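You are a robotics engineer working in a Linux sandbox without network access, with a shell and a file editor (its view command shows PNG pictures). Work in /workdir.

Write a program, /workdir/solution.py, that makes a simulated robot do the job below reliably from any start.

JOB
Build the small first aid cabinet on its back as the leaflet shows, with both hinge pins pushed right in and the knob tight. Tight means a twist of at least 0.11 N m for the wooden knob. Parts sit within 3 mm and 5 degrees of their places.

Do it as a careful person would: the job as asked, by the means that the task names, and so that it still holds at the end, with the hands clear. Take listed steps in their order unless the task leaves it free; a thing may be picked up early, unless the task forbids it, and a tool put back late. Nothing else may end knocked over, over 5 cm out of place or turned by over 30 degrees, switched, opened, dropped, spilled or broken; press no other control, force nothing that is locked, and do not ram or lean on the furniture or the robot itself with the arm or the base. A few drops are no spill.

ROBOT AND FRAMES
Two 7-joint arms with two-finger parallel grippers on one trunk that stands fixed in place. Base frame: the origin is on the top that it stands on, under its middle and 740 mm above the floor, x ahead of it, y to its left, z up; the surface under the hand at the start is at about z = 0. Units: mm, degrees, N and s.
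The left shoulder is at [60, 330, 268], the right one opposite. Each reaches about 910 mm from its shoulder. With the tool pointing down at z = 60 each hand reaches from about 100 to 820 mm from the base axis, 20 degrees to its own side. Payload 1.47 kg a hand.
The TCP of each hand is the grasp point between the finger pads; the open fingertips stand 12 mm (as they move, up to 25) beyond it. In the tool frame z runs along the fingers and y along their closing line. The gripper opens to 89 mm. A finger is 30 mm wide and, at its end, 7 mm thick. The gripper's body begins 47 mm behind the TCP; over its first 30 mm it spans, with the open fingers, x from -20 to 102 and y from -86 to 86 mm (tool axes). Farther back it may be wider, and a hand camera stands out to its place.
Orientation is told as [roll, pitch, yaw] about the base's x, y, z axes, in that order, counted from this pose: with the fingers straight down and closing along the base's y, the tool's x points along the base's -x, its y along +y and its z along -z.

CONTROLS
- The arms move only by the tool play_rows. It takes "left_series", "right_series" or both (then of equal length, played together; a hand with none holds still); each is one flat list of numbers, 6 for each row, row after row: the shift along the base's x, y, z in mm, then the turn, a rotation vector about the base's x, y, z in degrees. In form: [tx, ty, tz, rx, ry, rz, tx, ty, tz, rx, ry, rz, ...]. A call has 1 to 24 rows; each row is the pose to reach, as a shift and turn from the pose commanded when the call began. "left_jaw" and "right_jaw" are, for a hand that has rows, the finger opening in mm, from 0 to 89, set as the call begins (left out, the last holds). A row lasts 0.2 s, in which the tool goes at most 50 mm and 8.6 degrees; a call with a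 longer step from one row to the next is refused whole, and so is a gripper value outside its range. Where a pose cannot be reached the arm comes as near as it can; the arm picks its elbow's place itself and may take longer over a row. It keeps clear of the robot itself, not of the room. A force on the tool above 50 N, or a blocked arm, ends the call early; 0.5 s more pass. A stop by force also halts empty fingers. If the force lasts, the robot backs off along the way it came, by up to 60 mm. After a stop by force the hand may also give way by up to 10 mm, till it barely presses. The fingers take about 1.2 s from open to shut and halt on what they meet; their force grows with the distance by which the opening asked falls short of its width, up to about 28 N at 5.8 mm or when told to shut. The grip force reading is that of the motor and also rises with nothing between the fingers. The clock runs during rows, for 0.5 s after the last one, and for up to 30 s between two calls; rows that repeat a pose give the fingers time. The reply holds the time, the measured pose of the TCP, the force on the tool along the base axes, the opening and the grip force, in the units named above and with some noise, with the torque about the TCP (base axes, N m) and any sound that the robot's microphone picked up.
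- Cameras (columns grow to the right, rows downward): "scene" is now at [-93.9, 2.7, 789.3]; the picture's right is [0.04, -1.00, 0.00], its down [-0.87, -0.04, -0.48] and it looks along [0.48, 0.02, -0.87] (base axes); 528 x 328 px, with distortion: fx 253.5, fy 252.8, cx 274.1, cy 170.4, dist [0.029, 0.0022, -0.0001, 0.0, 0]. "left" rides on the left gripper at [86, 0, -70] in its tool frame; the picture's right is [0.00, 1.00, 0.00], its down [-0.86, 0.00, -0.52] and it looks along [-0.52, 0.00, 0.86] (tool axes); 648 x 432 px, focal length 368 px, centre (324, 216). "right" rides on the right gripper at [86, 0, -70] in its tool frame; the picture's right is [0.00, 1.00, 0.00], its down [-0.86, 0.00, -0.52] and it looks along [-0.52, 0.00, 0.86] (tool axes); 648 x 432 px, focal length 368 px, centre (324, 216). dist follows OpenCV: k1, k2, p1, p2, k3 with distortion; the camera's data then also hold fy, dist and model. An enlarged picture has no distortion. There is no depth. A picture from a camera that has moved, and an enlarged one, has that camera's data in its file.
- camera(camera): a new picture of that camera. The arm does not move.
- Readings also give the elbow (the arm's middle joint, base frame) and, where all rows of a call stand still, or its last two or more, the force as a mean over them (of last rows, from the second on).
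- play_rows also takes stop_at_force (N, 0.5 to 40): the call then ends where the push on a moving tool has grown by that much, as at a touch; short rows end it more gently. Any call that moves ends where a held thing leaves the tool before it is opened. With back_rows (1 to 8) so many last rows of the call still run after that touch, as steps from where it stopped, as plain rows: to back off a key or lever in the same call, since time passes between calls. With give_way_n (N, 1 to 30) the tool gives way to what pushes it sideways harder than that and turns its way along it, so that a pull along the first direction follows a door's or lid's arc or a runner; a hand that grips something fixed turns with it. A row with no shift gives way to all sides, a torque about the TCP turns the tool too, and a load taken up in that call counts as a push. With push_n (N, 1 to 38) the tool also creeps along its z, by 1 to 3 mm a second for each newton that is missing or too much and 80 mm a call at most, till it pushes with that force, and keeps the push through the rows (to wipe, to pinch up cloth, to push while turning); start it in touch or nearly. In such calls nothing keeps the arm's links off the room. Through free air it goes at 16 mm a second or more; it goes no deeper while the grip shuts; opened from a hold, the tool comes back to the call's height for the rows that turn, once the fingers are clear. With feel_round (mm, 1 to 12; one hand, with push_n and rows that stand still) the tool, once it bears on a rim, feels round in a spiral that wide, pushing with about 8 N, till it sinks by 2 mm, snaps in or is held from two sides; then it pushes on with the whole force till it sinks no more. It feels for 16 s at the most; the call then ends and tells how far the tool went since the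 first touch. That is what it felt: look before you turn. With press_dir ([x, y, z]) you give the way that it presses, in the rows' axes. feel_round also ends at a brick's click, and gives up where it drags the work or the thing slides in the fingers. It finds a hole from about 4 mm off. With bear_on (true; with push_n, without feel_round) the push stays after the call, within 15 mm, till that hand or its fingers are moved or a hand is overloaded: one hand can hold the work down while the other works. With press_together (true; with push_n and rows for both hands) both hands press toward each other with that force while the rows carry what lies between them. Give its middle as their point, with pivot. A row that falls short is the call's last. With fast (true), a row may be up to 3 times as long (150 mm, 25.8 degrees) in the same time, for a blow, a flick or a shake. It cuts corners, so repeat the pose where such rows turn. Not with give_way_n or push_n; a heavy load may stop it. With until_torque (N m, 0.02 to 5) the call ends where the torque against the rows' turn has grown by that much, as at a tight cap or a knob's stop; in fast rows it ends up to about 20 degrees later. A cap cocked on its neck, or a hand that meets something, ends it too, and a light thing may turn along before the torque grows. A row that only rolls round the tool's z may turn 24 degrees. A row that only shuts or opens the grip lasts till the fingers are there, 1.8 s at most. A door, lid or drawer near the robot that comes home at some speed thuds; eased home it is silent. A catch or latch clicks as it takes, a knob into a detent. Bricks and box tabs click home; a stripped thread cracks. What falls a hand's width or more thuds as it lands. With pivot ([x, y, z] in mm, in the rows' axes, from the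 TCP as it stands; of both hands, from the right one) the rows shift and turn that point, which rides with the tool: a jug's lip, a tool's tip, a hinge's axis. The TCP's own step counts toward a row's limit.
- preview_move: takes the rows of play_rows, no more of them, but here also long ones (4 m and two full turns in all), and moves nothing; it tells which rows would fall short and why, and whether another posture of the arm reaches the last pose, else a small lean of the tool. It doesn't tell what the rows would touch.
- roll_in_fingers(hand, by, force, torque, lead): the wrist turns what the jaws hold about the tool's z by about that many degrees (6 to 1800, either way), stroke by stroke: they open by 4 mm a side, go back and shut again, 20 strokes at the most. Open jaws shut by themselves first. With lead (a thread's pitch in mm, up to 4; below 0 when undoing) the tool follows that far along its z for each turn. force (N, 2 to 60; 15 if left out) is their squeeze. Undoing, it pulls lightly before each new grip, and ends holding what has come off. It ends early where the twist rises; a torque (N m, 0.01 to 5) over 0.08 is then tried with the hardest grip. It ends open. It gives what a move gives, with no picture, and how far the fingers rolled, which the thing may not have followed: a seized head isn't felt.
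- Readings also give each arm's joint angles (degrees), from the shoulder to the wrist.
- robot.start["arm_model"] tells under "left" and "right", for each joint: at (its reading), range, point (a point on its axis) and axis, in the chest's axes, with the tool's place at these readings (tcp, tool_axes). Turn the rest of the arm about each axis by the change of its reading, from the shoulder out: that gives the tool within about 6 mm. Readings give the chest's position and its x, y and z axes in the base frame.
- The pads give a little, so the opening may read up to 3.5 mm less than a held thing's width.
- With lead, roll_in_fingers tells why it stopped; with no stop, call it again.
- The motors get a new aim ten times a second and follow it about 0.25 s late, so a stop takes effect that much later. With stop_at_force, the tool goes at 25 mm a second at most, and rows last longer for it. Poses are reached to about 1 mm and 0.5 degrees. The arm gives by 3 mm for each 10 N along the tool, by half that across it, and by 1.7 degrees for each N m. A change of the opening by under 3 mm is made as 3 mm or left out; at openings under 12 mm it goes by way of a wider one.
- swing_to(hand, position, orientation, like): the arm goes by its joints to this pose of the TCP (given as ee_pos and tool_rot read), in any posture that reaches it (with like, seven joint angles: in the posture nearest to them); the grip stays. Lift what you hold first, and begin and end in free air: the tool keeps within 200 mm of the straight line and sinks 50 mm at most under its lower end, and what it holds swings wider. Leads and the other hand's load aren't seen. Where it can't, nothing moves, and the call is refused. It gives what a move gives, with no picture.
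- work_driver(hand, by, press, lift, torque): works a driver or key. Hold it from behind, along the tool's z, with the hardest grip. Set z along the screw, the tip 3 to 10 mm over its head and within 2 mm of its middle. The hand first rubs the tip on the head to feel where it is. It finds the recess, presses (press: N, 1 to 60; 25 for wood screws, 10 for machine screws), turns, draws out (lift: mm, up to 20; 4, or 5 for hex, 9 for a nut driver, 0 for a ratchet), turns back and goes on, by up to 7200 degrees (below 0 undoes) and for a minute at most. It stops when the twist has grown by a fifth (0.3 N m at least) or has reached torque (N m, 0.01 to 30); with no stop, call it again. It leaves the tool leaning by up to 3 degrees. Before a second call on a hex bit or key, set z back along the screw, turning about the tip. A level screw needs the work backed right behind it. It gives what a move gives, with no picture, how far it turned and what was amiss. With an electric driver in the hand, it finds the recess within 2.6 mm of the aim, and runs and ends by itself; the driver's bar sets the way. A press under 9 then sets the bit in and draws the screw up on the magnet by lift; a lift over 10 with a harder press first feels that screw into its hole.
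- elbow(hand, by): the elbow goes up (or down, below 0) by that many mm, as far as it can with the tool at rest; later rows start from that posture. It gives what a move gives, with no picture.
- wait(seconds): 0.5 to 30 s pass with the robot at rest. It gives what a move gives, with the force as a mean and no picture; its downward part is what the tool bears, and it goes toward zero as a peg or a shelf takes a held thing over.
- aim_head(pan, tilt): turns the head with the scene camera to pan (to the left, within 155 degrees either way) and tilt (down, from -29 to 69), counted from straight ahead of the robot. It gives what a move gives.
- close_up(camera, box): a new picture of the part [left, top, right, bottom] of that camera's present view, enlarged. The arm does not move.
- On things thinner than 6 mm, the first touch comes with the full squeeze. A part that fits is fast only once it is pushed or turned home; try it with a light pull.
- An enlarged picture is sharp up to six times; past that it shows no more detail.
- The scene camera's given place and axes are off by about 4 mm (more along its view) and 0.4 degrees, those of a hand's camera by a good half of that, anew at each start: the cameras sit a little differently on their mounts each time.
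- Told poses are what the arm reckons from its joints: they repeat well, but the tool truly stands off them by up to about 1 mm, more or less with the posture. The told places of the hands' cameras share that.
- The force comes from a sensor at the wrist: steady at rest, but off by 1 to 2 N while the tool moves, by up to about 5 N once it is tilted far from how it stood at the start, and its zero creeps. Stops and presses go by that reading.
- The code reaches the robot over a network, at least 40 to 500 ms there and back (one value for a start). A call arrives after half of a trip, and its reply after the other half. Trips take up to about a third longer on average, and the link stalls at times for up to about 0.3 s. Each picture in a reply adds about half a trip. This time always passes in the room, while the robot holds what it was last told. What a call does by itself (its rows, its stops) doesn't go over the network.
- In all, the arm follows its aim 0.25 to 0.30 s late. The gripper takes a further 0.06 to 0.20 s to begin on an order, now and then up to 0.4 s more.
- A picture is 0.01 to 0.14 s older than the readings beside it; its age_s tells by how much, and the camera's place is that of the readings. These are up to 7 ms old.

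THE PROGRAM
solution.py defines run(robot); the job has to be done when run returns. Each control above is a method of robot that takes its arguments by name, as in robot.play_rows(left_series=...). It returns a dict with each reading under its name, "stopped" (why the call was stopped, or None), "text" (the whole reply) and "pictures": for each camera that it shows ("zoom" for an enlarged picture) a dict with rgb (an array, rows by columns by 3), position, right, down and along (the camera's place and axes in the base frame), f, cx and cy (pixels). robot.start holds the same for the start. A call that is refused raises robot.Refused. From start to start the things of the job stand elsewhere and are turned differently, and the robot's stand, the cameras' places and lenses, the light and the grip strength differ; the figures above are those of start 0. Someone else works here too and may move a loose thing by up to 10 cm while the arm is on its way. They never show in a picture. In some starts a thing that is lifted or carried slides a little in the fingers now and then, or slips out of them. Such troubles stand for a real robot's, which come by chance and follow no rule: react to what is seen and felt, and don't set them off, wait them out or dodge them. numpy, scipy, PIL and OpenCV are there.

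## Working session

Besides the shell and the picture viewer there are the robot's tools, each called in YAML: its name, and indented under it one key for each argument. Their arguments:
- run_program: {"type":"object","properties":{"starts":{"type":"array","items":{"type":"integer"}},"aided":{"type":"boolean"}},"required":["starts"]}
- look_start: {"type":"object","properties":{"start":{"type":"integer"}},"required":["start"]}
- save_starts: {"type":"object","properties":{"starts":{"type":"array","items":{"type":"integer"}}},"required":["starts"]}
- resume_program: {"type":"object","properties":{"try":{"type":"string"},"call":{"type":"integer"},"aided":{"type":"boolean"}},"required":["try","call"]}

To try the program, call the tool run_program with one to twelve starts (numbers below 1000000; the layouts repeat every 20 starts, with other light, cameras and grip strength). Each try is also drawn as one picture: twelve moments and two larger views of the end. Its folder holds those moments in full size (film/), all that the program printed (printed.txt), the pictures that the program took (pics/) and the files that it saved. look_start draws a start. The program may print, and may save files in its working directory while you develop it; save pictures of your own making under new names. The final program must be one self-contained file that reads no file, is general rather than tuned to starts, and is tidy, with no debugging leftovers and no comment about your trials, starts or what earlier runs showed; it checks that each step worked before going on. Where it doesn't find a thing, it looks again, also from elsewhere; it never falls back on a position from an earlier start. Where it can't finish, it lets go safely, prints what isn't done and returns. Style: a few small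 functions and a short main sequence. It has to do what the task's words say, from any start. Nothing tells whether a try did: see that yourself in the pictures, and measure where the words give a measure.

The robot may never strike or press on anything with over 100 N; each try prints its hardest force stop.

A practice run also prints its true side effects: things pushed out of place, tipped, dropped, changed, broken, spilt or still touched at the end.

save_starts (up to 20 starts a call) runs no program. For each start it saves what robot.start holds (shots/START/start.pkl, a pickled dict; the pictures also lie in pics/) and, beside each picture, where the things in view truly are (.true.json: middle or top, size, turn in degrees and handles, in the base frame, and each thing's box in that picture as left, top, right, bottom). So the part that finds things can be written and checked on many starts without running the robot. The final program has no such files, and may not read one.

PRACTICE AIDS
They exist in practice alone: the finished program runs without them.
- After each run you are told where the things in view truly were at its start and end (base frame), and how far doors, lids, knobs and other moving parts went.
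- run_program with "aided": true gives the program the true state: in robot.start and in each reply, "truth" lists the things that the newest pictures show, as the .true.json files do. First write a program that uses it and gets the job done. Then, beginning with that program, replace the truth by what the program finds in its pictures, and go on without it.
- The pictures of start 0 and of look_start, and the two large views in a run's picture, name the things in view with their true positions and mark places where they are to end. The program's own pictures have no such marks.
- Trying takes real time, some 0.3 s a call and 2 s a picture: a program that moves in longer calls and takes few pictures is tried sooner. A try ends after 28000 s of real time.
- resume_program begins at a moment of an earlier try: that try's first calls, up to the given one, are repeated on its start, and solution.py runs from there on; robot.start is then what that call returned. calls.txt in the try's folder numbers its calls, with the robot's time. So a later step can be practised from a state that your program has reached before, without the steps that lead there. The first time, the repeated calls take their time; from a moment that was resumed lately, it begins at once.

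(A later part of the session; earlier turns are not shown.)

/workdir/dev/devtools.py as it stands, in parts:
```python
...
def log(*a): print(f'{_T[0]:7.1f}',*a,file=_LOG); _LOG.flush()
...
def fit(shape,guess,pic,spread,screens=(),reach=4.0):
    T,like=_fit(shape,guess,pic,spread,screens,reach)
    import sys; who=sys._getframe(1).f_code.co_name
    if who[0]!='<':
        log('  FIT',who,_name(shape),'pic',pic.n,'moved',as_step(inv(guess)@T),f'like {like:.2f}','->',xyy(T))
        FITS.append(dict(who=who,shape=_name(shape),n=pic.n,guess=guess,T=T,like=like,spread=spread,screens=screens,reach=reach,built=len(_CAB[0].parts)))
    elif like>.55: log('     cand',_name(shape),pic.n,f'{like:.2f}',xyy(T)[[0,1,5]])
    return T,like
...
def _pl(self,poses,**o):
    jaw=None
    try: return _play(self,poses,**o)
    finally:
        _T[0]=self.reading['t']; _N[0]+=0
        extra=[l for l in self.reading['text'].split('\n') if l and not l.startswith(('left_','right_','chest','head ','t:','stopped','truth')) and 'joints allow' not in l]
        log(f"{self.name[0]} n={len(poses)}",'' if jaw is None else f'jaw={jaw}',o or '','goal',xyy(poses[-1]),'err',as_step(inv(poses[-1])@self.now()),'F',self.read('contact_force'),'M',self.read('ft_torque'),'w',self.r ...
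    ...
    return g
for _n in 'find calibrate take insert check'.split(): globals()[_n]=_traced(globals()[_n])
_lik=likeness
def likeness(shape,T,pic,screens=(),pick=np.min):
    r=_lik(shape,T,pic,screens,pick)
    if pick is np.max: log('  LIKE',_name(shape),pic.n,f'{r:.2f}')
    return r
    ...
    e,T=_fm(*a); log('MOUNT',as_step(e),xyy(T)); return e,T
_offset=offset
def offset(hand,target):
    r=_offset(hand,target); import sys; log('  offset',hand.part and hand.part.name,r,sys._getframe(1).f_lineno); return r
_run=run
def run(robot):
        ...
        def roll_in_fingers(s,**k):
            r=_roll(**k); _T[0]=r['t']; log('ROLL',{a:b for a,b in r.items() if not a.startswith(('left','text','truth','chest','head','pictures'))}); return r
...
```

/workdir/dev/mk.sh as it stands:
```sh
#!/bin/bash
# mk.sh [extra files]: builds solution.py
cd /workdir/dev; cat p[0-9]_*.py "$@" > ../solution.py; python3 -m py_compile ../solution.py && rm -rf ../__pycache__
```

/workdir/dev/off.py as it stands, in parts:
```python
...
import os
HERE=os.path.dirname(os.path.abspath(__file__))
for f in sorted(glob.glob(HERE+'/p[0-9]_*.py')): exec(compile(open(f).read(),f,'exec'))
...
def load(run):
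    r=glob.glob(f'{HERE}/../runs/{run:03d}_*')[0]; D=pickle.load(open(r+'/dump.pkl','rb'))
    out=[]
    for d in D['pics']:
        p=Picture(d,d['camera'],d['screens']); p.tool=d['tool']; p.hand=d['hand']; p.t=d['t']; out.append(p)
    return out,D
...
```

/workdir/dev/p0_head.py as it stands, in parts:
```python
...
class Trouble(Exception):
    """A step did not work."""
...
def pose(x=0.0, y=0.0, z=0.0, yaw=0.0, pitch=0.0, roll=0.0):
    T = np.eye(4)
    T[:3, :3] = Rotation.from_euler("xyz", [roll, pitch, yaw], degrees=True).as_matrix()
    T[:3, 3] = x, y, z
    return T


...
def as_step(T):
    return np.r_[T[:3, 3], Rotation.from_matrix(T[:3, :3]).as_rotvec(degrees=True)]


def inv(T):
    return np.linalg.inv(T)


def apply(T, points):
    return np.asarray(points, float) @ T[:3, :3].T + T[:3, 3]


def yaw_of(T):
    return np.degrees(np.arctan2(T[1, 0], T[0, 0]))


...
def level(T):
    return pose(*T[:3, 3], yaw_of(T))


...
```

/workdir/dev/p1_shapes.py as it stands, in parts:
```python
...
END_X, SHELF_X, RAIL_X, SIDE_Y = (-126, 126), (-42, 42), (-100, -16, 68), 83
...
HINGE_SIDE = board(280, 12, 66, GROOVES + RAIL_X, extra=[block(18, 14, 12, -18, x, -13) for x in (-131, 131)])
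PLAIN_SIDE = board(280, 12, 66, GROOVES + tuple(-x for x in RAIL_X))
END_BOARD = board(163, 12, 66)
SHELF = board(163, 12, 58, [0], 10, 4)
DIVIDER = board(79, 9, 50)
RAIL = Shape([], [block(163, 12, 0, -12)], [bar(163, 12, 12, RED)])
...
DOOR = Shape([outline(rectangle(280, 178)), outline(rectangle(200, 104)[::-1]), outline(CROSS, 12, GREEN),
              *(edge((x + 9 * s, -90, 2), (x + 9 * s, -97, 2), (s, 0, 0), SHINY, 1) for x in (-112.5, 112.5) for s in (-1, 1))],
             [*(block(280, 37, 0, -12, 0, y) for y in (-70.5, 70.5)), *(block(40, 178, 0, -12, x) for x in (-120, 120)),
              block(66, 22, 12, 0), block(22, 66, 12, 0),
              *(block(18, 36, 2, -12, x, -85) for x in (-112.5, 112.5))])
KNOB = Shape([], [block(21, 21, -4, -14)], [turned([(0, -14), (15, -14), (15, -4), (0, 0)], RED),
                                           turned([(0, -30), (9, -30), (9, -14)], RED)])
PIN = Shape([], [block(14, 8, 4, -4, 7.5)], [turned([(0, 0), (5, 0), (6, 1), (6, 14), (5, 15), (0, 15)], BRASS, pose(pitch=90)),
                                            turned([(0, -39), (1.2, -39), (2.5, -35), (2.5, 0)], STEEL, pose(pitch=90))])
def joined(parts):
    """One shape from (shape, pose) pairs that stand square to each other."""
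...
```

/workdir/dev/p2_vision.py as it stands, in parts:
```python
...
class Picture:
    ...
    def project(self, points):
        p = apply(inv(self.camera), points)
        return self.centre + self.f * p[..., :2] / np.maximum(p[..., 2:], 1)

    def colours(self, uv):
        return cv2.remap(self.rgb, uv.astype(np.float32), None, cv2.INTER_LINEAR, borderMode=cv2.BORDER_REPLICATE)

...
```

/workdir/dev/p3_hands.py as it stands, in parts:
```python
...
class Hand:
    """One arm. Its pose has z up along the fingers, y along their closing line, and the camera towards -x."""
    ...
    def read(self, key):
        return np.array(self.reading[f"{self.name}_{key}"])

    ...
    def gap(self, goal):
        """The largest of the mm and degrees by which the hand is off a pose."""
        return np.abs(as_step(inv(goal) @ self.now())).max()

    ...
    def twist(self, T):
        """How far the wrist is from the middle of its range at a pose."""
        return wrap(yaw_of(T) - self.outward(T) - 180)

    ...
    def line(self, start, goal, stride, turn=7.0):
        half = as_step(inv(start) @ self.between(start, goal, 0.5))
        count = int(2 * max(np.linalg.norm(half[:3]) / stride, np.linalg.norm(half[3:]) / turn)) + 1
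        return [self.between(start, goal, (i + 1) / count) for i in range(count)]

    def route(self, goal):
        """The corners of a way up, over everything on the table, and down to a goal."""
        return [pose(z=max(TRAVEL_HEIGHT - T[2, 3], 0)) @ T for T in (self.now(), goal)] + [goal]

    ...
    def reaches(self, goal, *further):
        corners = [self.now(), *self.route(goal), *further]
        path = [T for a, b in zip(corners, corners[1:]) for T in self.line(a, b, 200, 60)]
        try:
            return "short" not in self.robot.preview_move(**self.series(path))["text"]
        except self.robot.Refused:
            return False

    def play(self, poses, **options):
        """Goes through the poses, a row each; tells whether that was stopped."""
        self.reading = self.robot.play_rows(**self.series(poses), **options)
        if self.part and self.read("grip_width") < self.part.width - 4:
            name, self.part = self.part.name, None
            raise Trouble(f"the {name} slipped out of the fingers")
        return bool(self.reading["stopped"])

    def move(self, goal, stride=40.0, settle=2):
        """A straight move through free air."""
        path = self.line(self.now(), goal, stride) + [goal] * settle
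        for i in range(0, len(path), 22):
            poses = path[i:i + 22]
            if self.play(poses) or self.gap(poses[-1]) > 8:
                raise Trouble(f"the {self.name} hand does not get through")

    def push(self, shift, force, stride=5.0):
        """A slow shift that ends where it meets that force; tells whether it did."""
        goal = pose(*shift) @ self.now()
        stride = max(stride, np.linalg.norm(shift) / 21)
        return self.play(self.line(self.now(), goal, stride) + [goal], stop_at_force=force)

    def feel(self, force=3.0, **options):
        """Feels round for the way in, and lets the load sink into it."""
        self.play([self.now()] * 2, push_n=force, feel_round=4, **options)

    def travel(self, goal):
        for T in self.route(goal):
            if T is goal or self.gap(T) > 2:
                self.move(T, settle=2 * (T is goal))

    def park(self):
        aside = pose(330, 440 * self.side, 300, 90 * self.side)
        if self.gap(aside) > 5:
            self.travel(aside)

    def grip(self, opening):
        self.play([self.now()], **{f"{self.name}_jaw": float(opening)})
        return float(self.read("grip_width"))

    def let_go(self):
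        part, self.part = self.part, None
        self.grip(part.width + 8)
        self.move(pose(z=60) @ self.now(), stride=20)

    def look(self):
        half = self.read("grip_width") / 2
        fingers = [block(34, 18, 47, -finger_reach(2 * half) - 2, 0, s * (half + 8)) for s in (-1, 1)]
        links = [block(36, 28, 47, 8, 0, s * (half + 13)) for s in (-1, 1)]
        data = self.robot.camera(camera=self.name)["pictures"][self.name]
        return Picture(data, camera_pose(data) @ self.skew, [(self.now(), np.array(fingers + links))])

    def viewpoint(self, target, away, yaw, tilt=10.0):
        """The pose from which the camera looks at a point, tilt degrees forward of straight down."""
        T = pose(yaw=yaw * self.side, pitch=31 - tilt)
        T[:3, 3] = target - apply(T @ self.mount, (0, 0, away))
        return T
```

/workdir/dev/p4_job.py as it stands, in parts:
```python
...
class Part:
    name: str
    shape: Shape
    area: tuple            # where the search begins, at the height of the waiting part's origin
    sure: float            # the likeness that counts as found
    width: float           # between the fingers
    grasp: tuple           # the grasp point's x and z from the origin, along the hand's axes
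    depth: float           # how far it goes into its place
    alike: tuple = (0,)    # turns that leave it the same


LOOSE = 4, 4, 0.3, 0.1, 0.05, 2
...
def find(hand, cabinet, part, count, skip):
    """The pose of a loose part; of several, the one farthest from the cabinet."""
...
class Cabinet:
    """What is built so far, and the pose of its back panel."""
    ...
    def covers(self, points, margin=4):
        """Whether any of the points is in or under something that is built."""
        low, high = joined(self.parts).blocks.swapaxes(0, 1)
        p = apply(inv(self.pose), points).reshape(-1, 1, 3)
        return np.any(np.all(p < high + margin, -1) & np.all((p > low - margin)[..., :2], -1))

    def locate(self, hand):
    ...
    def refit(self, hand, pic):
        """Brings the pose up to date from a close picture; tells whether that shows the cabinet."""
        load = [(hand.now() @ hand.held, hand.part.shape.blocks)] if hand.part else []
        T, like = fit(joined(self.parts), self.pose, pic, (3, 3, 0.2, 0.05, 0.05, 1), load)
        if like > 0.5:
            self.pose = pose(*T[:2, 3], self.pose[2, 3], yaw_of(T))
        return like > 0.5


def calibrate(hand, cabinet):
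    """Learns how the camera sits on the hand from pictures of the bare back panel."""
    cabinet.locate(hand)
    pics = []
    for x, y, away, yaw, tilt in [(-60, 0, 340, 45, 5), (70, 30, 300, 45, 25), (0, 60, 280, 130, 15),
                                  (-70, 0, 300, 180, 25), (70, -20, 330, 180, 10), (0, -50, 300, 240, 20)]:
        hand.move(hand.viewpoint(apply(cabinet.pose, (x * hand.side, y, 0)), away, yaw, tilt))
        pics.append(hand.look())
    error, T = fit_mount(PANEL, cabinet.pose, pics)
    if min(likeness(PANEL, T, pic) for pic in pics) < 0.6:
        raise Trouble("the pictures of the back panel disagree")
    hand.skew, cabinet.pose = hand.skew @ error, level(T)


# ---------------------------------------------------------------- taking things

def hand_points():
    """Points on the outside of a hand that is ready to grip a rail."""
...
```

```bash
cd /workdir/dev; mkdir -p old/v3; cp p*.py old/v3/; python3 - <<'E'
import re
s=open('p3_hands.py').read()
s=s.replace('''    def feel(self, force=3.0, **options):
        """Feels round for the way in, and lets the load sink into it."""
        self.play([self.now()] * 2, push_n=force, feel_round=4, **options)

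''','''    def peck(self, start, shift, force, stride=1.5):
        """A push from a pose close by. The arm makes no tiny steps, hence the detour."""
        detour = pose(z=4) @ start @ pose(yaw=1.5)
        path = self.line(start, pose(*shift) @ start, stride)
        return self.play([*self.line(self.now(), detour, 40), start, start, *path, path[-1]], stop_at_force=force)

    def shift_load(self, goal, stride=40.0):
        self.move(goal @ inv(self.held), stride)

    def offset(self, target):
        """Where the load is, along and about the axes of its target."""
        return as_step(inv(target) @ self.now() @ self.held)

''')
s=s.replace('''    def viewpoint(''','''    def dark_spots(self, pic, z):
        """The places, along the closing line, at which a picture shows the black fronts of the fingers."""
        across = np.arange(-16, 16, 0.05)
        grey = pic.colours(pic.project(apply(self.now(), [(-15, y, z) for y in across]))[None])[0].mean(1)
        return across[grey < 0.7 * grey.min() + 0.3 * np.percentile(grey, 85)]

    def viewpoint(''')
open('p3_hands.py','w').write(s)

s=open('p4_job.py').read()
head=s[:s.index('# ---------------------------------------------------------------- taking things')]
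head=head.replace('''    depth: float           # how far it goes into its place
''','''    depth: float           # how far it goes into its place
    gate: tuple            # where it turns on its way, in the cabinet's frame
''')
head=head.replace('''    hand.skew, cabinet.pose = hand.skew @ error, level(T)
''','''    hand.skew, cabinet.pose = hand.skew @ error, level(T)
    hand.grip(0)
    hand.move(hand.viewpoint(cabinet.pose[:3, 3], 200, 180))
    tips = hand.dark_spots(hand.look(), -18)
    hand.skew = pose(-np.clip(tips[[0, -1]].mean(), -3, 3) * hand.mount[1, 0]) @ hand.skew
''')
body='''# ---------------------------------------------------------------- taking and carrying things

def hand_points():
    """Points on the outside of a hand that is ready to grip a rail."""
    heights = np.r_[-25:35:4, 35:43, 60]
    widths = np.interp(heights, [-25, -18, 12, 16, 35, 42, 60], [18, 25, 25, 30, 46, 63, 56])
    flanks = [(x, s * y, z) for x in (-18, 0, 18) for s in (-1, 1) for y, z in zip(widths, heights)]
    return flanks + list(itertools.product(range(-102, 0, 10), range(-40, 41, 10), [45]))


def grasp_at(part, turn):
    return pose(yaw=turn) @ pose(part.grasp[0], 0, part.grasp[1])


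def way(cabinet, part, T, goal):
    """The corners of a low way: up from T, to the part's gate, round, and on to above the goal."""
    gate, goal = apply(cabinet.pose, part.gate), cabinet.pose @ goal
    height = max(gate[2], T[2, 3] + 10)
    return [pose(*spot[:2], height, yaw_of(U)) for spot, U in ((T[:3, 3], T), (gate, T), (gate, goal), (goal[:3, 3], goal))]


def straddle(hand, part, T, grasp):
    """Lowers the open fingers round a part after a last look; gives the pose at which that showed it."""
    hand.travel(pose(z=65) @ T @ grasp @ pose(-20))
    hand.grip(part.width + 10)
    T, like = fit(part.shape, T, hand.look(), LOOSE)
    if like < 0.35:
        raise Trouble(f"the {part.name} is not where it was seen")
    hand.move(pose(z=55) @ level(T) @ grasp)
    hand.push((0, 0, -55), 6)
    if hand.gap(level(T) @ grasp) > 2.5:
        raise Trouble(f"the fingers met something beside the {part.name}")
    return level(T)


def take(hand, part, T, grasp):
    T = straddle(hand, part, T, grasp)
    if abs(hand.grip(0) - part.width) > 2:
        hand.grip(part.width + 10)
        raise Trouble(f"the fingers missed the {part.name}")
    held = inv(hand.now()) @ T
    hand.held = pose(held[0, 3], 0, held[2, 3], 180 * round(yaw_of(held) / 180), -np.degrees(np.arcsin(held[2, 0])))
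    hand.part, hand.taken_at = part, hand.now() @ hand.held


def note_slide(hand):
    """A board that has slid down in the fingers looks narrower between them; the hand rises to make up for it."""
    pic, halves = hand.look(), []
    for z in (-12, -5, 2, 9):
        dark = hand.dark_spots(pic, z)
        halves.append((min(dark[dark > 0], default=0.1) - max(dark[dark < 0], default=-0.1)) / (70 - z))
    slide = hand.held[2, 3] - 70 + hand.part.width / sorted(halves)[2]
    if 5 < slide < 45:
        hand.held = pose(z=-slide) @ hand.held
        hand.move(pose(z=slide) @ hand.now(), stride=8)


def carry(hand, corners):
    """Takes the load slowly through the corners, with a look at it after each stretch."""
    for corner in corners:
        for stretch in range(12):
            goal = corner @ inv(hand.held)
            if hand.gap(goal) < 2:
                break
            path = hand.line(hand.now(), goal, 6, 6)[:22]
            hand.play(path + path[-1:], stop_at_force=15 if corner is corners[0] else 4)
            if hand.part.grasp[1] < 0:
                note_slide(hand)
        else:
            raise Trouble(f"the {hand.part.name} does not get through")


def fetch(hands, cabinet, part, T, place, aside=np.eye(4), grasps=None):
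    """Brings a part to above and aside of its place, in the manner that turns a wrist least.
    Gives the hand, and the place with the part turned as it is held."""
    grasps = grasps or [grasp_at(part, turn) for turn in (0, 180)]
    for hand, other in (hands, hands[::-1]):
        other.park()
        ways = [(grasp, P, way(cabinet, part, T, P @ aside)) for grasp in grasps for P in (place @ pose(yaw=a) for a in part.alike)]
        for grasp, P, corners in sorted(ways, key=lambda w: max(abs(hand.twist(U @ w[0])) for U in w[2])):
            if not cabinet.covers(apply(T @ grasp, hand_points())) and hand.reaches(*(U @ grasp for U in [T, *corners])):
                take(hand, part, T, grasp)
                carry(hand, way(cabinet, part, hand.taken_at, P @ aside))
                return hand, P
    raise Trouble(f"no hand can bring the {part.name}")


def rake(hands, cabinet, part, T):
    """Draws a rail that lies too near the cabinet away from it, with a leaning hand."""
    for angle, hand, turn in itertools.product((6, -6, 12, -12, 17, -17, 21, -21, 25, -25), hands, (0, 180)):
        rim = pose(0, -6 * np.sign(angle), -12)
        grasp = rim @ pose(roll=angle) @ inv(rim) @ pose(z=12 * np.sin(np.radians(abs(angle)))) @ grasp_at(part, turn)
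        if not cabinet.covers(apply(T @ grasp, hand_points())) and abs(hand.twist(T @ grasp)) < 140:
            hands[hand is hands[0]].park()
            if hand.reaches(T @ grasp):
                straddle(hand, part, T, grasp)
                hand.push(-50 * np.sign(angle) * T[:3, 1], 6)
                raise Trouble("the rail had to be drawn clear of the cabinet")


def put_back(hand):
    """Sets what the hand holds down where it came from."""
    if hand.part:
        hand.push((0, 0, 70), 15)
        hand.travel(pose(z=45) @ hand.taken_at @ inv(hand.held))
        hand.push((0, 0, -50), 5)
        hand.let_go()


# ---------------------------------------------------------------- putting things in

def line_up(hand, cabinet, sure=0.5):
    """Brings the cabinet's pose up to date with a look past the load."""
    over = inv(cabinet.pose) @ hand.now()
    for _ in range(2):
        hand.grip(0)
        if cabinet.refit(hand, hand.look()) > sure:
            return
        cabinet.locate(hand)
        hand.travel(cabinet.pose @ over)
    raise Trouble("the cabinet does not show from close by")


def touch_down(hand, rest, force=2):
    """Lowers the load till it rests at a pose; that tells how low it hangs, even if it has slid in the fingers."""
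    hand.shift_load(pose(z=max(hand.offset(rest)[2], 12)) @ rest, stride=8)
    hand.push((0, 0, 12 - hand.offset(rest)[2]), 3)
    if not hand.push((0, 0, -18), force, stride=1.5):
        raise Trouble(f"the {hand.part.name} meets nothing")
    hand.held = pose(z=-hand.offset(rest)[2]) @ hand.held


def probe(hand, mouth, tries=25):
    """Pecks at the likeliest spots round a pose till the load sinks; each miss makes its surroundings less likely."""
    spots = np.mgrid[-3:3.1:0.2, -2:2.1:0.2, -0.4:0.41:0.2].reshape(3, -1).T
    odds = np.exp(-0.5 * np.sum((spots / (1.0, 0.6, 0.2)) ** 2, axis=1))
    for _ in range(tries):
        x, y, yaw = spots[odds.argmax()]
        hand.peck(mouth @ pose(x, y, 2.5, yaw) @ inv(hand.held), (0, 0, -7.5), 2)
        now = hand.offset(mouth)
        if now[2] < -3.5:
            return True
        odds *= 1 - 0.85 * np.exp(-0.5 * np.sum(((spots - now[[0, 1, 5]]) / (0.5, 0.4, 0.3)) ** 2, axis=1))
    return False


def insert(hand, cabinet, place):
    """Lets the load straight down into its place, and presses it home."""
    part = hand.part
    for _ in range(3):
        view = inv(cabinet.pose) @ hand.now()
        line_up(hand, cabinet)
        target = cabinet.pose @ place
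        touch_down(hand, target @ pose(0, 4, part.depth))
        if probe(hand, target @ pose(z=part.depth)):
            hand.push((0, 0, -hand.offset(target)[2] - 4), 8)
            if hand.offset(target)[2] < 2:
                return
        hand.push((0, 0, part.depth + 10 - hand.offset(target)[2]), 15)
        hand.move(cabinet.pose @ view, stride=8)
    raise Trouble(f"the {part.name} does not go in")


def check(hand, cabinet, part, place):
    """Lets go, and looks from one side whether the part sits in its place."""
    hand.let_go()
    hand.grip(60)
    hand.move(pose(z=20) @ hand.now() @ pose(y=60 * np.sign(apply(inv(hand.now()), cabinet.pose[:3, 3])[1])))
    pic = hand.look()
    cabinet.parts.append((part.shape, place))
    cabinet.refit(hand, pic)
    screens = [(cabinet.pose, joined(cabinet.parts).blocks)]
    T, _ = fit(part.shape, cabinet.pose @ place, pic, (1.5, 1.5, 1, 0.05, 0.3, 0.5), screens, reach=2)
    like = likeness(part.shape, T, pic, screens, np.max)


def fit_board(hands, cabinet, part, place, T):
    beside = pose(y=30 * (len(cabinet.parts) < 3))  # a side would hide its own mortises
    hand, place = fetch(hands, cabinet, part, T, place, beside)
    insert(hand, cabinet, place)
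    return hand, place


def fit_rail(hands, cabinet, part, place, T):
    if all(cabinet.covers(apply(T @ grasp_at(part, turn), hand_points())) for turn in (0, 180)):
        rake(hands, cabinet, part, T)
    return fit_board(hands, cabinet, part, place, T)


def fit_door(hands, cabinet, part, place, T):
    """With the door ajar and aslant, one knuckle feels for the side's; then the other comes down and the door is laid flat."""
    def hinged(x, lift, ajar=14, slant=0):
        knuckle = pose(121.5, -97, 72)
        return cabinet.pose @ knuckle @ pose(x, roll=ajar) @ pose(z=lift, pitch=slant) @ inv(knuckle) @ place

    hand, _ = fetch(hands, cabinet, part, T, place, pose(y=18))
    line_up(hand, cabinet, sure=0.1)
    touch_down(hand, cabinet.pose @ place @ pose(y=18), force=5)
    hand.push((0, 0, 15), 15)
    hand.shift_load(hinged(-3.5, 20, slant=3), stride=8)
    if hand.push(-15 * hinged(0, 0)[:3, 2], 3, stride=2.2) or not hand.push(7 * cabinet.pose[:3, 0], 2, stride=1.2):
        raise Trouble("the door's knuckle does not find the side's")
    x = apply(inv(cabinet.pose) @ hand.now() @ hand.held, (121.5, -97, -6))[0] - 121.5
    rows = [*(hinged(x + 0.4, 5, slant=slant) for slant in (2.5, 2, 1.5, 1, 0.5, 0, 0)),
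            *(hinged(x - 0.5, lift) for lift in (4, 3, 2, 1)), *(hinged(x - 0.5, 1, ajar) for ajar in range(12, -1, -2))]
    hand.play([U @ inv(hand.held) for U in rows], stop_at_force=8)
    hand.push((0, 0, -4), 4, stride=1.2)
    if hand.offset(cabinet.pose @ place)[2] > 2:
        raise Trouble("the door does not lie flat")
    return hand, place


def fit_pin(hands, cabinet, part, place, T):
    """Pushes a pin through the knuckles in short strokes, watching that the cabinet stays put."""
    grasps = [pose(roll=roll) @ grasp_at(part, 0) for roll in (0, 6, -6, 12, -12)]
    hand, _ = fetch(hands, cabinet, part, T, place, pose(48), grasps)
    hand.shift_load(cabinet.pose @ place @ pose(48), stride=8)
    line_up(hand, cabinet)
    fit(PIN, hand.now() @ hand.held, hand.look(), (1, 0.3, 4, 0.1, 3, 0.3))
    for y, z in 1.4 * np.array([(0, 0), (0, 1), (0, -1), (1, 0), (-1, 0), (0, 2), (0, -2), (0, 3), (0, 4), (0, 5)]):
        out, axis = 42, (cabinet.pose @ place)[:3, 0]
        hand.peck(cabinet.pose @ place @ pose(out + 1, y, z) @ inv(hand.held), -axis, 5)
        for _ in range(10):
            stopped = hand.push(-axis * min(15, out + 3), 4, stride=2.2)
            cabinet.refit(hand, hand.look())
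            before, out = out, hand.offset(cabinet.pose @ place)[0]
            if out < 1 and (stopped or out < -1):
                return hand, place
            if out > before - 1:
                break
        hand.push(axis * (43 - out), 15)
    raise Trouble("the pin does not go in")


def fit_knob(hands, cabinet, part, place, T):
    """Sets the knob on the door's stud and turns it till it is tight."""
    hand, place = fetch(hands, cabinet, part, pose(*T[:3, 3], 90), place @ pose(yaw=100), grasps=[grasp_at(part, 0)])
    insert(hand, cabinet, pose(z=6) @ place)
    hand.part = None
    for _ in range(6):
        hand.reading = hand.robot.roll_in_fingers(hand=hand.name, by=1800, force=15, torque=0.16, lead=1.0)
        if hand.reading["stopped"]:
            break
        hand.shift_load(cabinet.pose @ place @ pose(z=hand.offset(cabinet.pose @ place)[2]))
    hand.part = part
    return hand, place


# ---------------------------------------------------------------- the job

STAND = 330, 290
HINGE_PART = Part("hinge side", HINGE_SIDE, (*STAND, 79), 0.88, 12, (0, -16), 11, (0, -SIDE_Y, 104))
PLAIN_PART = Part("plain side", PLAIN_SIDE, (*STAND, 79), 0.88, 12, (0, -16), 11, (0, -SIDE_Y, 104))
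END_PART = Part("end board", END_BOARD, (*STAND, 79), 0.8, 12, (0, -16), 66, (-140, 0, 147), (0, 180))
SHELF_PART = Part("shelf", SHELF, (*STAND, 71), 0.8, 12, (0, -14), 66, (-140, 0, 139))
DIVIDER_PART = Part("divider", DIVIDER, (320, -470, 55), 0.68, 9, (0, -10), 58, (140, 0, 131), (0, 180))
RAIL_PART = Part("rail", RAIL, (190, -20, 12), 0.8, 12, (0, 14.5), 12, (0, 0, 92), (0, 180))
DOOR_PART = Part("door", DOOR, (360, -280, 30), 0.75, 66, (0, 19), 12, (0, 18, 104))
PIN_PART = Part("hinge pin", PIN, (240, -450, 13), 0.68, 12, (18, 20), 39, (120, -60, 106))
KNOB_PART = Part("knob", KNOB, (480, -420, 30), 0.78, 30, (0, 9), 6, (0, 70.5, 136))

# In the leaflet's order: the hand that looks for the part, how it goes in, the part, and its place.
STEPS = [("left", fit_board, PLAIN_PART, pose(0, SIDE_Y, 66, 180)),
         ("left", fit_board, HINGE_PART, pose(0, -SIDE_Y, 66)),
         *(("left", fit_board, END_PART, pose(x, 0, 66, 90)) for x in END_X[::-1]),
         *(("left", fit_board, SHELF_PART, pose(x, 0, 58, 90 * np.sign(x))) for x in SHELF_X),
         ("right", fit_board, DIVIDER_PART, pose(0, 0, 50)),
         *(("right", fit_rail, RAIL_PART, pose(x, 0, 66, 90)) for x in RAIL_X),
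         ("right", fit_door, DOOR_PART, pose(0, 0, 78)),
         ("right", fit_pin, PIN_PART, pose(140, -97, 72)),
         ("right", fit_pin, PIN_PART, pose(-140, -97, 72, 180)),
         ("right", fit_knob, KNOB_PART, pose(0, 70.5, 108))]


def persist(hands, action, attempts=8):
    """Tries an action again, with empty hands, as long as it meets trouble."""
    for attempt in range(attempts):
        try:
            for hand in hands:
                put_back(hand)
                hand.travel(hand.route(hand.now())[0])
            hands[1].park()
            return action(attempt)
        except (Trouble, hands[0].robot.Refused) as trouble:
            last = trouble
    raise Trouble(last)


def add(hands, cabinet, step, count, attempt):
    _, put_in, part, place = step
    hand, place = put_in(hands, cabinet, part, place, find(hands[0], cabinet, part, count, attempt))
    check(hand, cabinet, part, place)


def run(robot):
    left, right = Hand(robot, "left"), Hand(robot, "right")
    pairs = {"left": (left, right), "right": (right, left)}
    cabinet, to_do = Cabinet(), list(STEPS)
    try:
        for hands in ((right, left), (left, right)):
            persist(hands, lambda attempt: calibrate(hands[0], cabinet))
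        while to_do:
            hands, count = pairs[to_do[0][0]], sum(step[2] is to_do[0][2] for step in to_do)
            persist(hands, lambda attempt: add(hands, cabinet, to_do[0], count, attempt))
            del to_do[0]
    except Trouble as trouble:
        print(f"Stopped: {trouble}. Not done: {', '.join(step[2].name for step in to_do)}.")
    try:
        persist((right, left), lambda attempt: right.park())
    except Trouble as trouble:
        print(f"The hands are not put aside: {trouble}.")
'''
head=head.replace('''tells whether that shows the cabinet."""''','''tells how well that shows the cabinet."""''').replace('''        if like > 0.5:
            self.pose = pose(*T[:2, 3], self.pose[2, 3], yaw_of(T))
        return like > 0.5''','''        if like > 0.1:
            self.pose = pose(*T[:2, 3], self.pose[2, 3], yaw_of(T))
        return like''')
open('p4_job.py','w').write(head+body)

s=open('devtools.py').read()
s=s.replace("'find calibrate take insert check'","'find calibrate take insert check rake put_back'.replace(' put_back','')")
s=s.replace('''_offset=offset
def offset(hand,target):
    r=_offset(hand,target); import sys; log('  offset',hand.part and hand.part.name,r,sys._getframe(1).f_lineno); return r
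''','''_offset=Hand.offset
def _of(hand,target):
    r=_offset(hand,target); import sys; log('  offset',hand.part and hand.part.name,r,sys._getframe(1).f_code.co_name); return r
Hand.offset=_of
_ds=Hand.dark_spots
def _dsp(hand,pic,z):
    r=_ds(hand,pic,z)
    if z==-18: log('TIPS',hand.name,r[[0,-1]],r[[0,-1]].mean())
    return r
Hand.dark_spots=_dsp
_ns=note_slide
def note_slide(hand):
    z=hand.held[2,3]; _ns(hand)
    if z!=hand.held[2,3]: log('SLID',hand.part.name,round(z-hand.held[2,3],1))
_pr=probe
def probe(hand,mouth,*a):
    n=_N[0]; r=_pr(hand,mouth,*a); log('PROBE',hand.name,hand.part.name,r,_N[0]-n,_offset(hand,mouth)[[0,1,5]]); return r
''').replace("_N[0]+=0","_N[0]+=1")
open('devtools.py','w').write(s)
E
./mk.sh devtools.py; python3 - <<'E'
import pickle,numpy as np
exec(open('/workdir/dev/off.py').read().replace("os.path.dirname(os.path.abspath(__file__))","'/workdir/dev'"))
class R: start=pickle.load(open('/workdir/shots/0/start.pkl','rb'))
print(Hand(R,'left').mount)
E
```

```text
[[  0.     0.86   0.52 -84.98]
 [  1.    -0.    -0.     0.3 ]
 [  0.     0.52  -0.86  70.35]
 [  0.     0.     0.     1.  ]]
```

```bash
cd /workdir/dev; sed -i 's/ \* hand.mount\[1, 0\]) @ hand.skew/) @ hand.skew/' p4_job.py; sed -i 's/np.arange(-16, 16, 0.05)/np.arange(-20, 20, 0.05)/' p3_hands.py; ./mk.sh devtools.py
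```

```text
(no output)
```

run_program:
  starts: [0,9,4,17]
  aided: true

```text
start 0: the program ran to its end; ended at 2808 s after 1679 calls; force stops 0; side effects: none; picture: runs/028_start0/film.png
truly, at the start (base frame, mm): cabinet back panel middle [387.0, 39.0, 6.0], turned -91.0 degrees; hinge side middle [363.0, 278.0, 47.0], turned -169.0 degrees; plain side middle [372.0, 228.0, 41.0], turned -169.0 degrees; end board middle [331.0, 444.0, 46.0], turned -79.0 degrees; grooved shelf middle [348.0, 358.0, 42.0], turned -79.0 degrees; end board middle [339.0, 401.0, 46.0], turned -79.0 degrees; grooved shelf middle [356.0, 314.0, 42.0], turned -79.0 degrees; divider middle [341.0, -396.0, 30.0], turned 6.0 degrees; guard rail middle [178.0, 117.0, 6.0], turned -2.0 degrees; guard rail middle [135.0, -24.0, 6.0], turned -3.0 degrees; guard rail middle [265.0, 73.0, 6.0], turned -1.0 degrees; glazed cabinet door middle [360.0, -238.0, 30.0], turned 180.0 degrees; hinge pin middle [202.0, -409.0, 13.0], turned -84.0 degrees; hinge pin middle [247.0, -405.0, 13.0], turned -84.0 degrees; wooden knob middle [587.0, -291.0, 15.0], turned -122.0 degrees; board stand middle [352.0, 336.0, 15.0], turned -79.0 degrees
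truly, at the end (base frame, mm): cabinet back panel middle [388.0, 29.0, 6.0], turned -94.0 degrees; hinge side middle [298.0, 35.0, 46.0], turned -94.0 degrees; plain side middle [471.0, 24.0, 40.0], turned 86.0 degrees; end board middle [380.0, -97.0, 45.0], turned -94.0 degrees; grooved shelf middle [390.0, 71.0, 41.0], turned -94.0 degrees; end board middle [396.0, 155.0, 45.0], turned -93.0 degrees; grooved shelf middle [385.0, -13.0, 41.0], turned 86.0 degrees; divider middle [388.0, 29.0, 37.0], turned 87.0 degrees; guard rail middle [389.0, 46.0, 72.0], turned -94.0 degrees; guard rail middle [394.0, 129.0, 72.0], turned -93.0 degrees; guard rail middle [384.0, -39.0, 72.0], turned -93.0 degrees; glazed cabinet door middle [381.0, 29.0, 90.0], turned -94.0 degrees; hinge pin middle [368.0, 116.0, 93.0], turned -91.0 degrees; wooden knob middle [587.0, -291.0, 15.0], turned -122.0 degrees; pin block middle [292.0, -401.0, 8.0], turned -84.0 degrees; board stand middle [352.0, 336.0, 15.0], turned -79.0 degrees
428 TROUBLE the hinge side does not go in
672 TROUBLE the hinge side does not go in
922 TROUBLE the hinge side does not go in
1616 TROUBLE the rail had to be drawn clear of the cabinet
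1642 TROUBLE the rail had to be drawn clear of the cabinet
1872 TROUBLE the cabinet does not show from close by
1909 TROUBLE the fingers met something beside the hinge pin
2015 TROUBLE the cabinet does not show from close by
2082 TROUBLE the hinge pin slipped out of the fingers
2142 TROUBLE the fingers met something beside the hinge pin
2292 TROUBLE the cabinet does not show from close by
2464 TROUBLE no hinge pin is to be seen
2511 TROUBLE no hinge pin is to be seen
2560 TROUBLE no hinge pin is to be seen
2611 TROUBLE no hinge pin is to be seen
2658 TROUBLE no hinge pin is to be seen
2706 TROUBLE no hinge pin is to be seen
2754 TROUBLE no hinge pin is to be seen
2801 TROUBLE no hinge pin is to be seen
2801 TROUBLE no hinge pin is to be seen
Stopped: no hinge pin is to be seen. Not done: hinge pin, knob.
end 2808.2 278 pics

start 9: the program ran to its end; ended at 2188 s after 1287 calls; force stops 0; side effects: none; picture: runs/028_start9/film.png
truly, at the start (base frame, mm): cabinet back panel middle [367.0, 45.0, 6.0], turned -88.0 degrees; hinge side middle [339.0, 307.0, 47.0], turned 168.0 degrees; plain side middle [328.0, 257.0, 41.0], turned 168.0 degrees; end board middle [373.0, 472.0, 46.0], turned -102.0 degrees; grooved shelf middle [355.0, 386.0, 42.0], turned -102.0 degrees; end board middle [364.0, 429.0, 46.0], turned -102.0 degrees; grooved shelf middle [346.0, 343.0, 42.0], turned -102.0 degrees; divider middle [367.0, -418.0, 30.0], turned -13.0 degrees; guard rail middle [141.0, 31.0, 6.0], turned 10.0 degrees; guard rail middle [193.0, -109.0, 6.0], turned 2.0 degrees; guard rail middle [239.0, 28.0, 6.0], turned 4.0 degrees; glazed cabinet door middle [360.0, -238.0, 30.0], turned 180.0 degrees; wooden knob middle [496.0, -375.0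, 15.0], turned -109.0 degrees; board stand middle [351.0, 365.0, 15.0], turned -102.0 degrees; leaflet middle [633.0, 37.0, 133.0], turned -90.0 degrees; short glazing bead middle [415.0, 560.0, 9.0], turned -90.0 degrees
truly, at the end (base frame, mm): cabinet back panel middle [338.0, -62.0, 6.0], turned -96.0 degrees; hinge side middle [248.0, -51.0, 55.0], turned -96.0 degrees; plain side middle [420.0, -71.0, 40.0], turned 84.0 degrees; end board middle [373.0, 473.0, 46.0], turned -102.0 degrees; grooved shelf middle [355.0, 387.0, 42.0], turned -102.0 degrees; end board middle [365.0, 429.0, 46.0], turned -102.0 degrees; grooved shelf middle [346.0, 344.0, 42.0], turned -102.0 degrees; divider middle [367.0, -418.0, 30.0], turned -13.0 degrees; guard rail middle [141.0, 31.0, 6.0], turned 10.0 degrees; guard rail middle [193.0, -109.0, 6.0], turned 2.0 degrees; guard rail middle [236.0, 28.0, 6.0], turned 1.0 degrees; glazed cabinet door middle [352.0, -285.0, 30.0], turned 168.0 degrees; hinge pin middle [231.0, -387.0, 13.0], turned -103.0 degrees; hinge pin middle [274.0, -397.0, 13.0], turned -103.0 degrees; wooden knob middle [497.0, -380.0, 15.0], turned -97.0 degrees; pin block middle [313.0, -406.0, 8.0], turned -103.0 degrees
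397 TROUBLE the hinge side does not go in
660 TROUBLE the hinge side does not go in
942 TROUBLE the hinge side does not go in
1198 TROUBLE the hinge side does not go in
1430 TROUBLE the hinge side does not go in
1600 TROUBLE the end board does not get through
1680 TROUBLE the end board does not get through
1767 TROUBLE the end board does not get through
1845 TROUBLE the end board does not get through
1928 TROUBLE the end board does not get through
2007 TROUBLE the end board does not get through
2089 TROUBLE the end board does not get through
2166 TROUBLE the end board does not get through
2166 TROUBLE the end board does not get through
Stopped: the end board does not get through. Not done: end board, end board, shelf, shelf, divider, rail, rail, rail, door, hinge pin, hinge pin, knob.
end 2187.9 264 pics

start 4: the program ran to its end; ended at 1666 s after 919 calls; force stops 0; side effects: none; picture: runs/028_start4/film.png
truly, at the start (base frame, mm): cabinet back panel middle [381.0, -75.0, 6.0], turned -92.0 degrees; hinge side middle [295.0, 208.0, 47.0], turned 163.0 degrees; plain side middle [280.0, 160.0, 41.0], turned 163.0 degrees; end board middle [345.0, 370.0, 46.0], turned -107.0 degrees; grooved shelf middle [319.0, 286.0, 42.0], turned -107.0 degrees; end board middle [332.0, 328.0, 46.0], turned -107.0 degrees; grooved shelf middle [306.0, 244.0, 42.0], turned -107.0 degrees; divider middle [303.0, -513.0, 30.0], turned -3.0 degrees; guard rail middle [145.0, -48.0, 6.0], turned -9.0 degrees; guard rail middle [188.0, -230.0, 6.0], turned -2.0 degrees; guard rail middle [224.0, -59.0, 6.0], turned -1.0 degrees; glazed cabinet door middle [367.0, -344.0, 30.0], turned -179.0 degrees; wooden knob middle [593.0, -488.0, 15.0], turned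 -67.0 degrees; door rest middle [367.0, -350.0, 9.0], turned 1.0 degrees; leaflet middle [629.0, -80.0, 133.0], turned -90.0 degrees; board stand middle [312.0, 265.0, 15.0], turned -107.0 degrees
truly, at the end (base frame, mm): cabinet back panel middle [380.0, -73.0, 6.0], turned -92.0 degrees; hinge side middle [291.0, -70.0, 46.0], turned -92.0 degrees; plain side middle [464.0, -76.0, 40.0], turned 88.0 degrees; end board middle [385.0, 53.0, 45.0], turned -92.0 degrees; grooved shelf middle [380.0, -115.0, 41.0], turned 88.0 degrees; end board middle [377.0, -199.0, 45.0], turned -92.0 degrees; grooved shelf middle [382.0, -31.0, 41.0], turned -92.0 degrees; divider middle [381.0, -74.0, 37.0], turned 88.0 degrees; guard rail middle [384.0, 27.0, 72.0], turned 88.0 degrees; guard rail middle [382.0, -57.0, 72.0], turned 88.0 degrees; guard rail middle [379.0, -141.0, 72.0], turned -92.0 degrees; glazed cabinet door middle [376.0, -74.0, 90.0], turned -92.0 degrees; hinge pin middle [277.0, -464.0, 5.0], turned 138.0 degrees; wooden knob middle [593.0, -488.0, 15.0], turned -67.0 degrees; red knob middle [305.0, 465.0, 16.0], turned -90.0 degrees; short glazing bead middle [415.0, 460.0, 9.0], turned -90.0 degrees
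219 TROUBLE the hinge side meets nothing
1217 TROUBLE the rail had to be drawn clear of the cabinet
1451 TROUBLE no hand can bring the hinge pin
1482 TROUBLE the hinge pin slipped out of the fingers
1522 TROUBLE the fingers missed the hinge pin
1559 TROUBLE the fingers missed the hinge pin
1586 TROUBLE the fingers missed the hinge pin
1610 TROUBLE no hand can bring the hinge pin
1625 TROUBLE no hand can bring the hinge pin
1654 TROUBLE the fingers missed the hinge pin
1654 TROUBLE the fingers missed the hinge pin
Stopped: the fingers missed the hinge pin. Not done: hinge pin, knob.
end 1665.9 147 pics

start 17: the program ran to its end; ended at 1808 s after 984 calls; force stops 0; side effects: none; picture: runs/028_start17/film.png
truly, at the start (base frame, mm): cabinet back panel middle [385.0, -55.0, 6.0], turned -93.0 degrees; hinge side middle [273.0, 192.0, 47.0], turned 170.0 degrees; plain side middle [264.0, 142.0, 41.0], turned 170.0 degrees; end board middle [302.0, 358.0, 46.0], turned -100.0 degrees; grooved shelf middle [287.0, 272.0, 42.0], turned -100.0 degrees; end board middle [295.0, 315.0, 46.0], turned -100.0 degrees; grooved shelf middle [280.0, 228.0, 42.0], turned -100.0 degrees; divider middle [261.0, -555.0, 30.0], turned -35.0 degrees; guard rail middle [141.0, -16.0, 6.0], turned -15.0 degrees; guard rail middle [174.0, -205.0, 6.0], turned -9.0 degrees; guard rail middle [218.0, -15.0, 6.0], turned 7.0 degrees; glazed cabinet door middle [366.0, -323.0, 30.0], turned -179.0 degrees; wooden knob middle [514.0, -501.0, 15.0], turned -74.0 degrees; leaflet middle [624.0, -84.0, 133.0], turned -89.0 degrees; door rest middle [366.0, -329.0, 9.0], turned 1.0 degrees; board stand middle [283.0, 250.0, 15.0], turned -100.0 degrees
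truly, at the end (base frame, mm): cabinet back panel middle [384.0, -55.0, 6.0], turned -93.0 degrees; hinge side middle [294.0, -52.0, 46.0], turned -93.0 degrees; plain side middle [467.0, -59.0, 40.0], turned 87.0 degrees; end board middle [390.0, 71.0, 45.0], turned -92.0 degrees; grooved shelf middle [382.0, -97.0, 41.0], turned 88.0 degrees; end board middle [379.0, -181.0, 45.0], turned -92.0 degrees; grooved shelf middle [386.0, -13.0, 41.0], turned -92.0 degrees; divider middle [384.0, -55.0, 37.0], turned 87.0 degrees; guard rail middle [389.0, 45.0, 72.0], turned -92.0 degrees; guard rail middle [385.0, -39.0, 72.0], turned 88.0 degrees; guard rail middle [381.0, -123.0, 72.0], turned -92.0 degrees; glazed cabinet door middle [377.0, -55.0, 90.0], turned -93.0 degrees; hinge pin middle [293.0, 78.0, 84.0], turned 89.0 degrees; wooden knob middle [455.0, -59.0, 105.0], turned -153.0 degrees; red knob middle [305.0, 465.0, 16.0], turned -90.0 degrees; short glazing bead middle [415.0, 460.0, 9.0], turned -90.0 degrees
128 TROUBLE the plain side meets nothing
435 TROUBLE the end board meets nothing
497 TROUBLE the end board meets nothing
562 TROUBLE the end board meets nothing
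1294 TROUBLE the fingers met something beside the hinge pin
1400 TROUBLE the cabinet does not show from close by
1491 TROUBLE no hand can bring the hinge pin
end 1808.0 185 pics
```

```bash
cd /workdir/dev; for s in 0 9 4 17; do echo "== $s"; W=120 ./lg 28 $s 0 9999 'PROBE|TIPS|SLID|MOUNT' | sed 's/PROBE //' | tr '\n' ';' | cut -c1-2200; echo; done
```

```text
== 0
 30.2 MOUNT [-1.53 -0.86 -1.06 0. -0.04 -0.01] [387.91 37.9 11.28 0.01 0.01 -91.49]; 35.3 TIPS right [-4.55 7.2] 1.325000000000303; 68.2 MOUNT [0.44 0.27 -0.83 0.04 0.11 -0.16] [388.93 39.03 10.93 0.03 0.01 -91.39]; 73.3 TIPS left [-6.8 5.2] -0.7999999999997272; 185.4 left plain side True 24 [-0.37 1.03 0.15]; 299.9 left hinge side False 25 [0.5 -1.34 -0.02]; 361.7 left hinge side False 25 [2.75 0.21 -0.03]; 424.5 left hinge side False 25 [-1.05 -0.12 0.21]; 545.0 left hinge side False 25 [-2.26 0.87 0.32]; 607.2 left hinge side False 25 [-0.62 0.09 0.2]; 668.8 left hinge side False 25 [-0.95 1.21 0.01]; 791.7 left hinge side False 25 [-1.02 0.71 -0.19]; 857.3 left hinge side False 25 [1.04 0.57 0.37]; 918.7 left hinge side False 25 [-1.77 -0.43 0.11]; 1038.8 left hinge side False 25 [-0.17 -1.13 0.01]; 1065.1 left hinge side True 7 [-1.33 -0.43 0.01]; 1146.2 left end board True 3 [-0.86 0.35 0.16]; 1207.7 left end board True 1 [0.06 0.03 -0.02]; 1269.8 left shelf True 1 [0.13 -0.17 -0.41]; 1363.1 left shelf True 11 [-1.38 -0.43 -0.06]; 1462.9 right divider True 12 [0.84 -0.77 0.27]; 1528.0 right rail True 2 [0.21 -0.02 0.14]; 1586.9 right rail True 1 [0.65 0.38 0.1]; 1696.5 right rail True 1 [0.79 0.36 0.29];

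== 9
 35.5 MOUNT [0.06 -0.71 -1.99 -0.1 -0.14 0.46] [367.66 46.93 11.06 0.02 0.02 -88.17]; 40.5 TIPS right [-7.3 4.8] -1.2499999999997335; 71.1 MOUNT [1.01 -1.11 1.29 0.15 0.09 0.04] [365.8 45.39 11.98 0. 0.02 -88.19]; 76.1 TIPS left [-5.8 5.85] 0.025000000000284572; 151.8 left plain side True 9 [1.49 -0.2 -0.04]; 265.4 left hinge side True 17 [0.07 -0.81 0.23]; 330.5 left hinge side False 25 [-0.88 1.31 -0.2]; 394.2 left hinge side False 25 [0.92 0.72 -0.18]; 517.6 left hinge side True 13 [-0.74 -0.06 -0.42]; 588.0 left hinge side False 25 [0.94 0.76 0.16]; 656.6 left hinge side False 25 [2.4 -0.3 0.05]; 803.9 left hinge side True 21 [1.38 0.83 -0.07]; 870.5 left hinge side False 25 [1.39 -0.56 -0.2]; 939.0 left hinge side False 25 [-0.81 0.83 -0.02]; 1054.4 left hinge side True 9 [-0.6 -0.14 -0.16]; 1122.4 left hinge side False 25 [1.32 0.49 -0.13]; 1194.3 left hinge side False 25 [-0.24 1.2 0.07]; 1282.0 left hinge side True 6 [1.6 -0.13 -0.05]; 1354.1 left hinge side False 25 [1.16 1.23 -0.2]; 1426.7 left hinge side False 25 [-0.35 1.18 0.05]; 1523.7 left hinge side True 10 [-0.62 0.67 0.01]; 1581.0 SLID end board 40.9; 1660.9 SLID end board 39.6; 1747.8 SLID end board 41.3; 1894.8 SLID end board 5.7; 1973.6 SLID end board 5.5;

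== 4
 33.4 MOUNT [-0.1 1.19 0.79 0.03 0.29 -0.15] [381.79 -73.82 11.9 -0.02 0.06 -91.88]; 39.0 TIPS right [-6.75 5.4] -0.6749999999997254; 76.2 MOUNT [-3.74 0.93 4.71 0.29 -0.07 0.11] [380.24 -73.32 13.01 -0.02 0.06 -91.99]; 82.0 TIPS left [-7.05 5.05] -0.99999999999973; 148.6 left plain side True 2 [-0.19 -0.31 0.14]; 210.2 SLID hinge side 42.1; 336.9 left hinge side True 19 [1.5 -0.33 0.01]; 419.4 left end board True 1 [-0.04 0.06 -0.19]; 489.5 left end board True 1 [0.61 -0.01 0.32]; 561.0 left shelf True 3 [0.32 0.17 -0.04]; 693.5 left shelf False 25 [-1.53 0.35 -0.12]; 760.8 left shelf False 25 [-1.66 0.89 -0.04]; 829.1 left shelf True 25 [1.65 -1.57 0.07]; 925.0 right divider True 6 [-1.41 -0.01 -0.18]; 1024.9 left rail True 9 [1.76 0.27 0.06]; 1161.0 left rail False 25 [-0.99 -0.54 -0.11]; 1178.5 left rail True 3 [-1.78 0.19 0.12]; 1279.4 right rail True 2 [0.47 -0.2 -0.14];

== 17
 29.7 MOUNT [0.63 0.61 -3.56 0.06 -0.21 0.03] [385.13 -54.67 10.96 -0.01 0.02 -92.79]; 34.7 TIPS right [-6.4 5.7] -0.34999999999972076; 67.1 MOUNT [-0.34 0.71 2.27 -0.11 0.02 0.2] [384.38 -52.68 12. -0.01 -0.01 -92.46]; 72.1 TIPS left [-7. 4.95] -1.0249999999997303; 119.3 SLID plain side 18.5; 196.4 left plain side True 1 [-0.35 0.02 -0.13]; 301.9 left hinge side True 23 [2.06 -0.33 -0.06]; 373.7 left end board True 1 [-0.45 -0.3 0.2]; 424.5 SLID end board 40.0; 486.4 SLID end board 39.5; 551.1 SLID end board 39.1; 679.5 left end board False 25 [-1.76 0.39 -0.18]; 739.2 left end board True 1 [-0.41 0.36 0.14]; 798.5 left shelf True 1 [0.32 -0.01 0.1]; 902.6 left shelf True 17 [1.03 -1.4 -0.06]; 990.9 right divider True 3 [-0.12 0.74 0.07]; 1053.9 right rail True 2 [0.55 -0.06 -0.]; 1131.3 left rail True 7 [-1.46 0.42 -0.05]; 1193.6 right rail True 1 [-0.36 0.3 0.11]; 1656.7 right knob True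 2 [-0.12 -0.18 -0.11];
```

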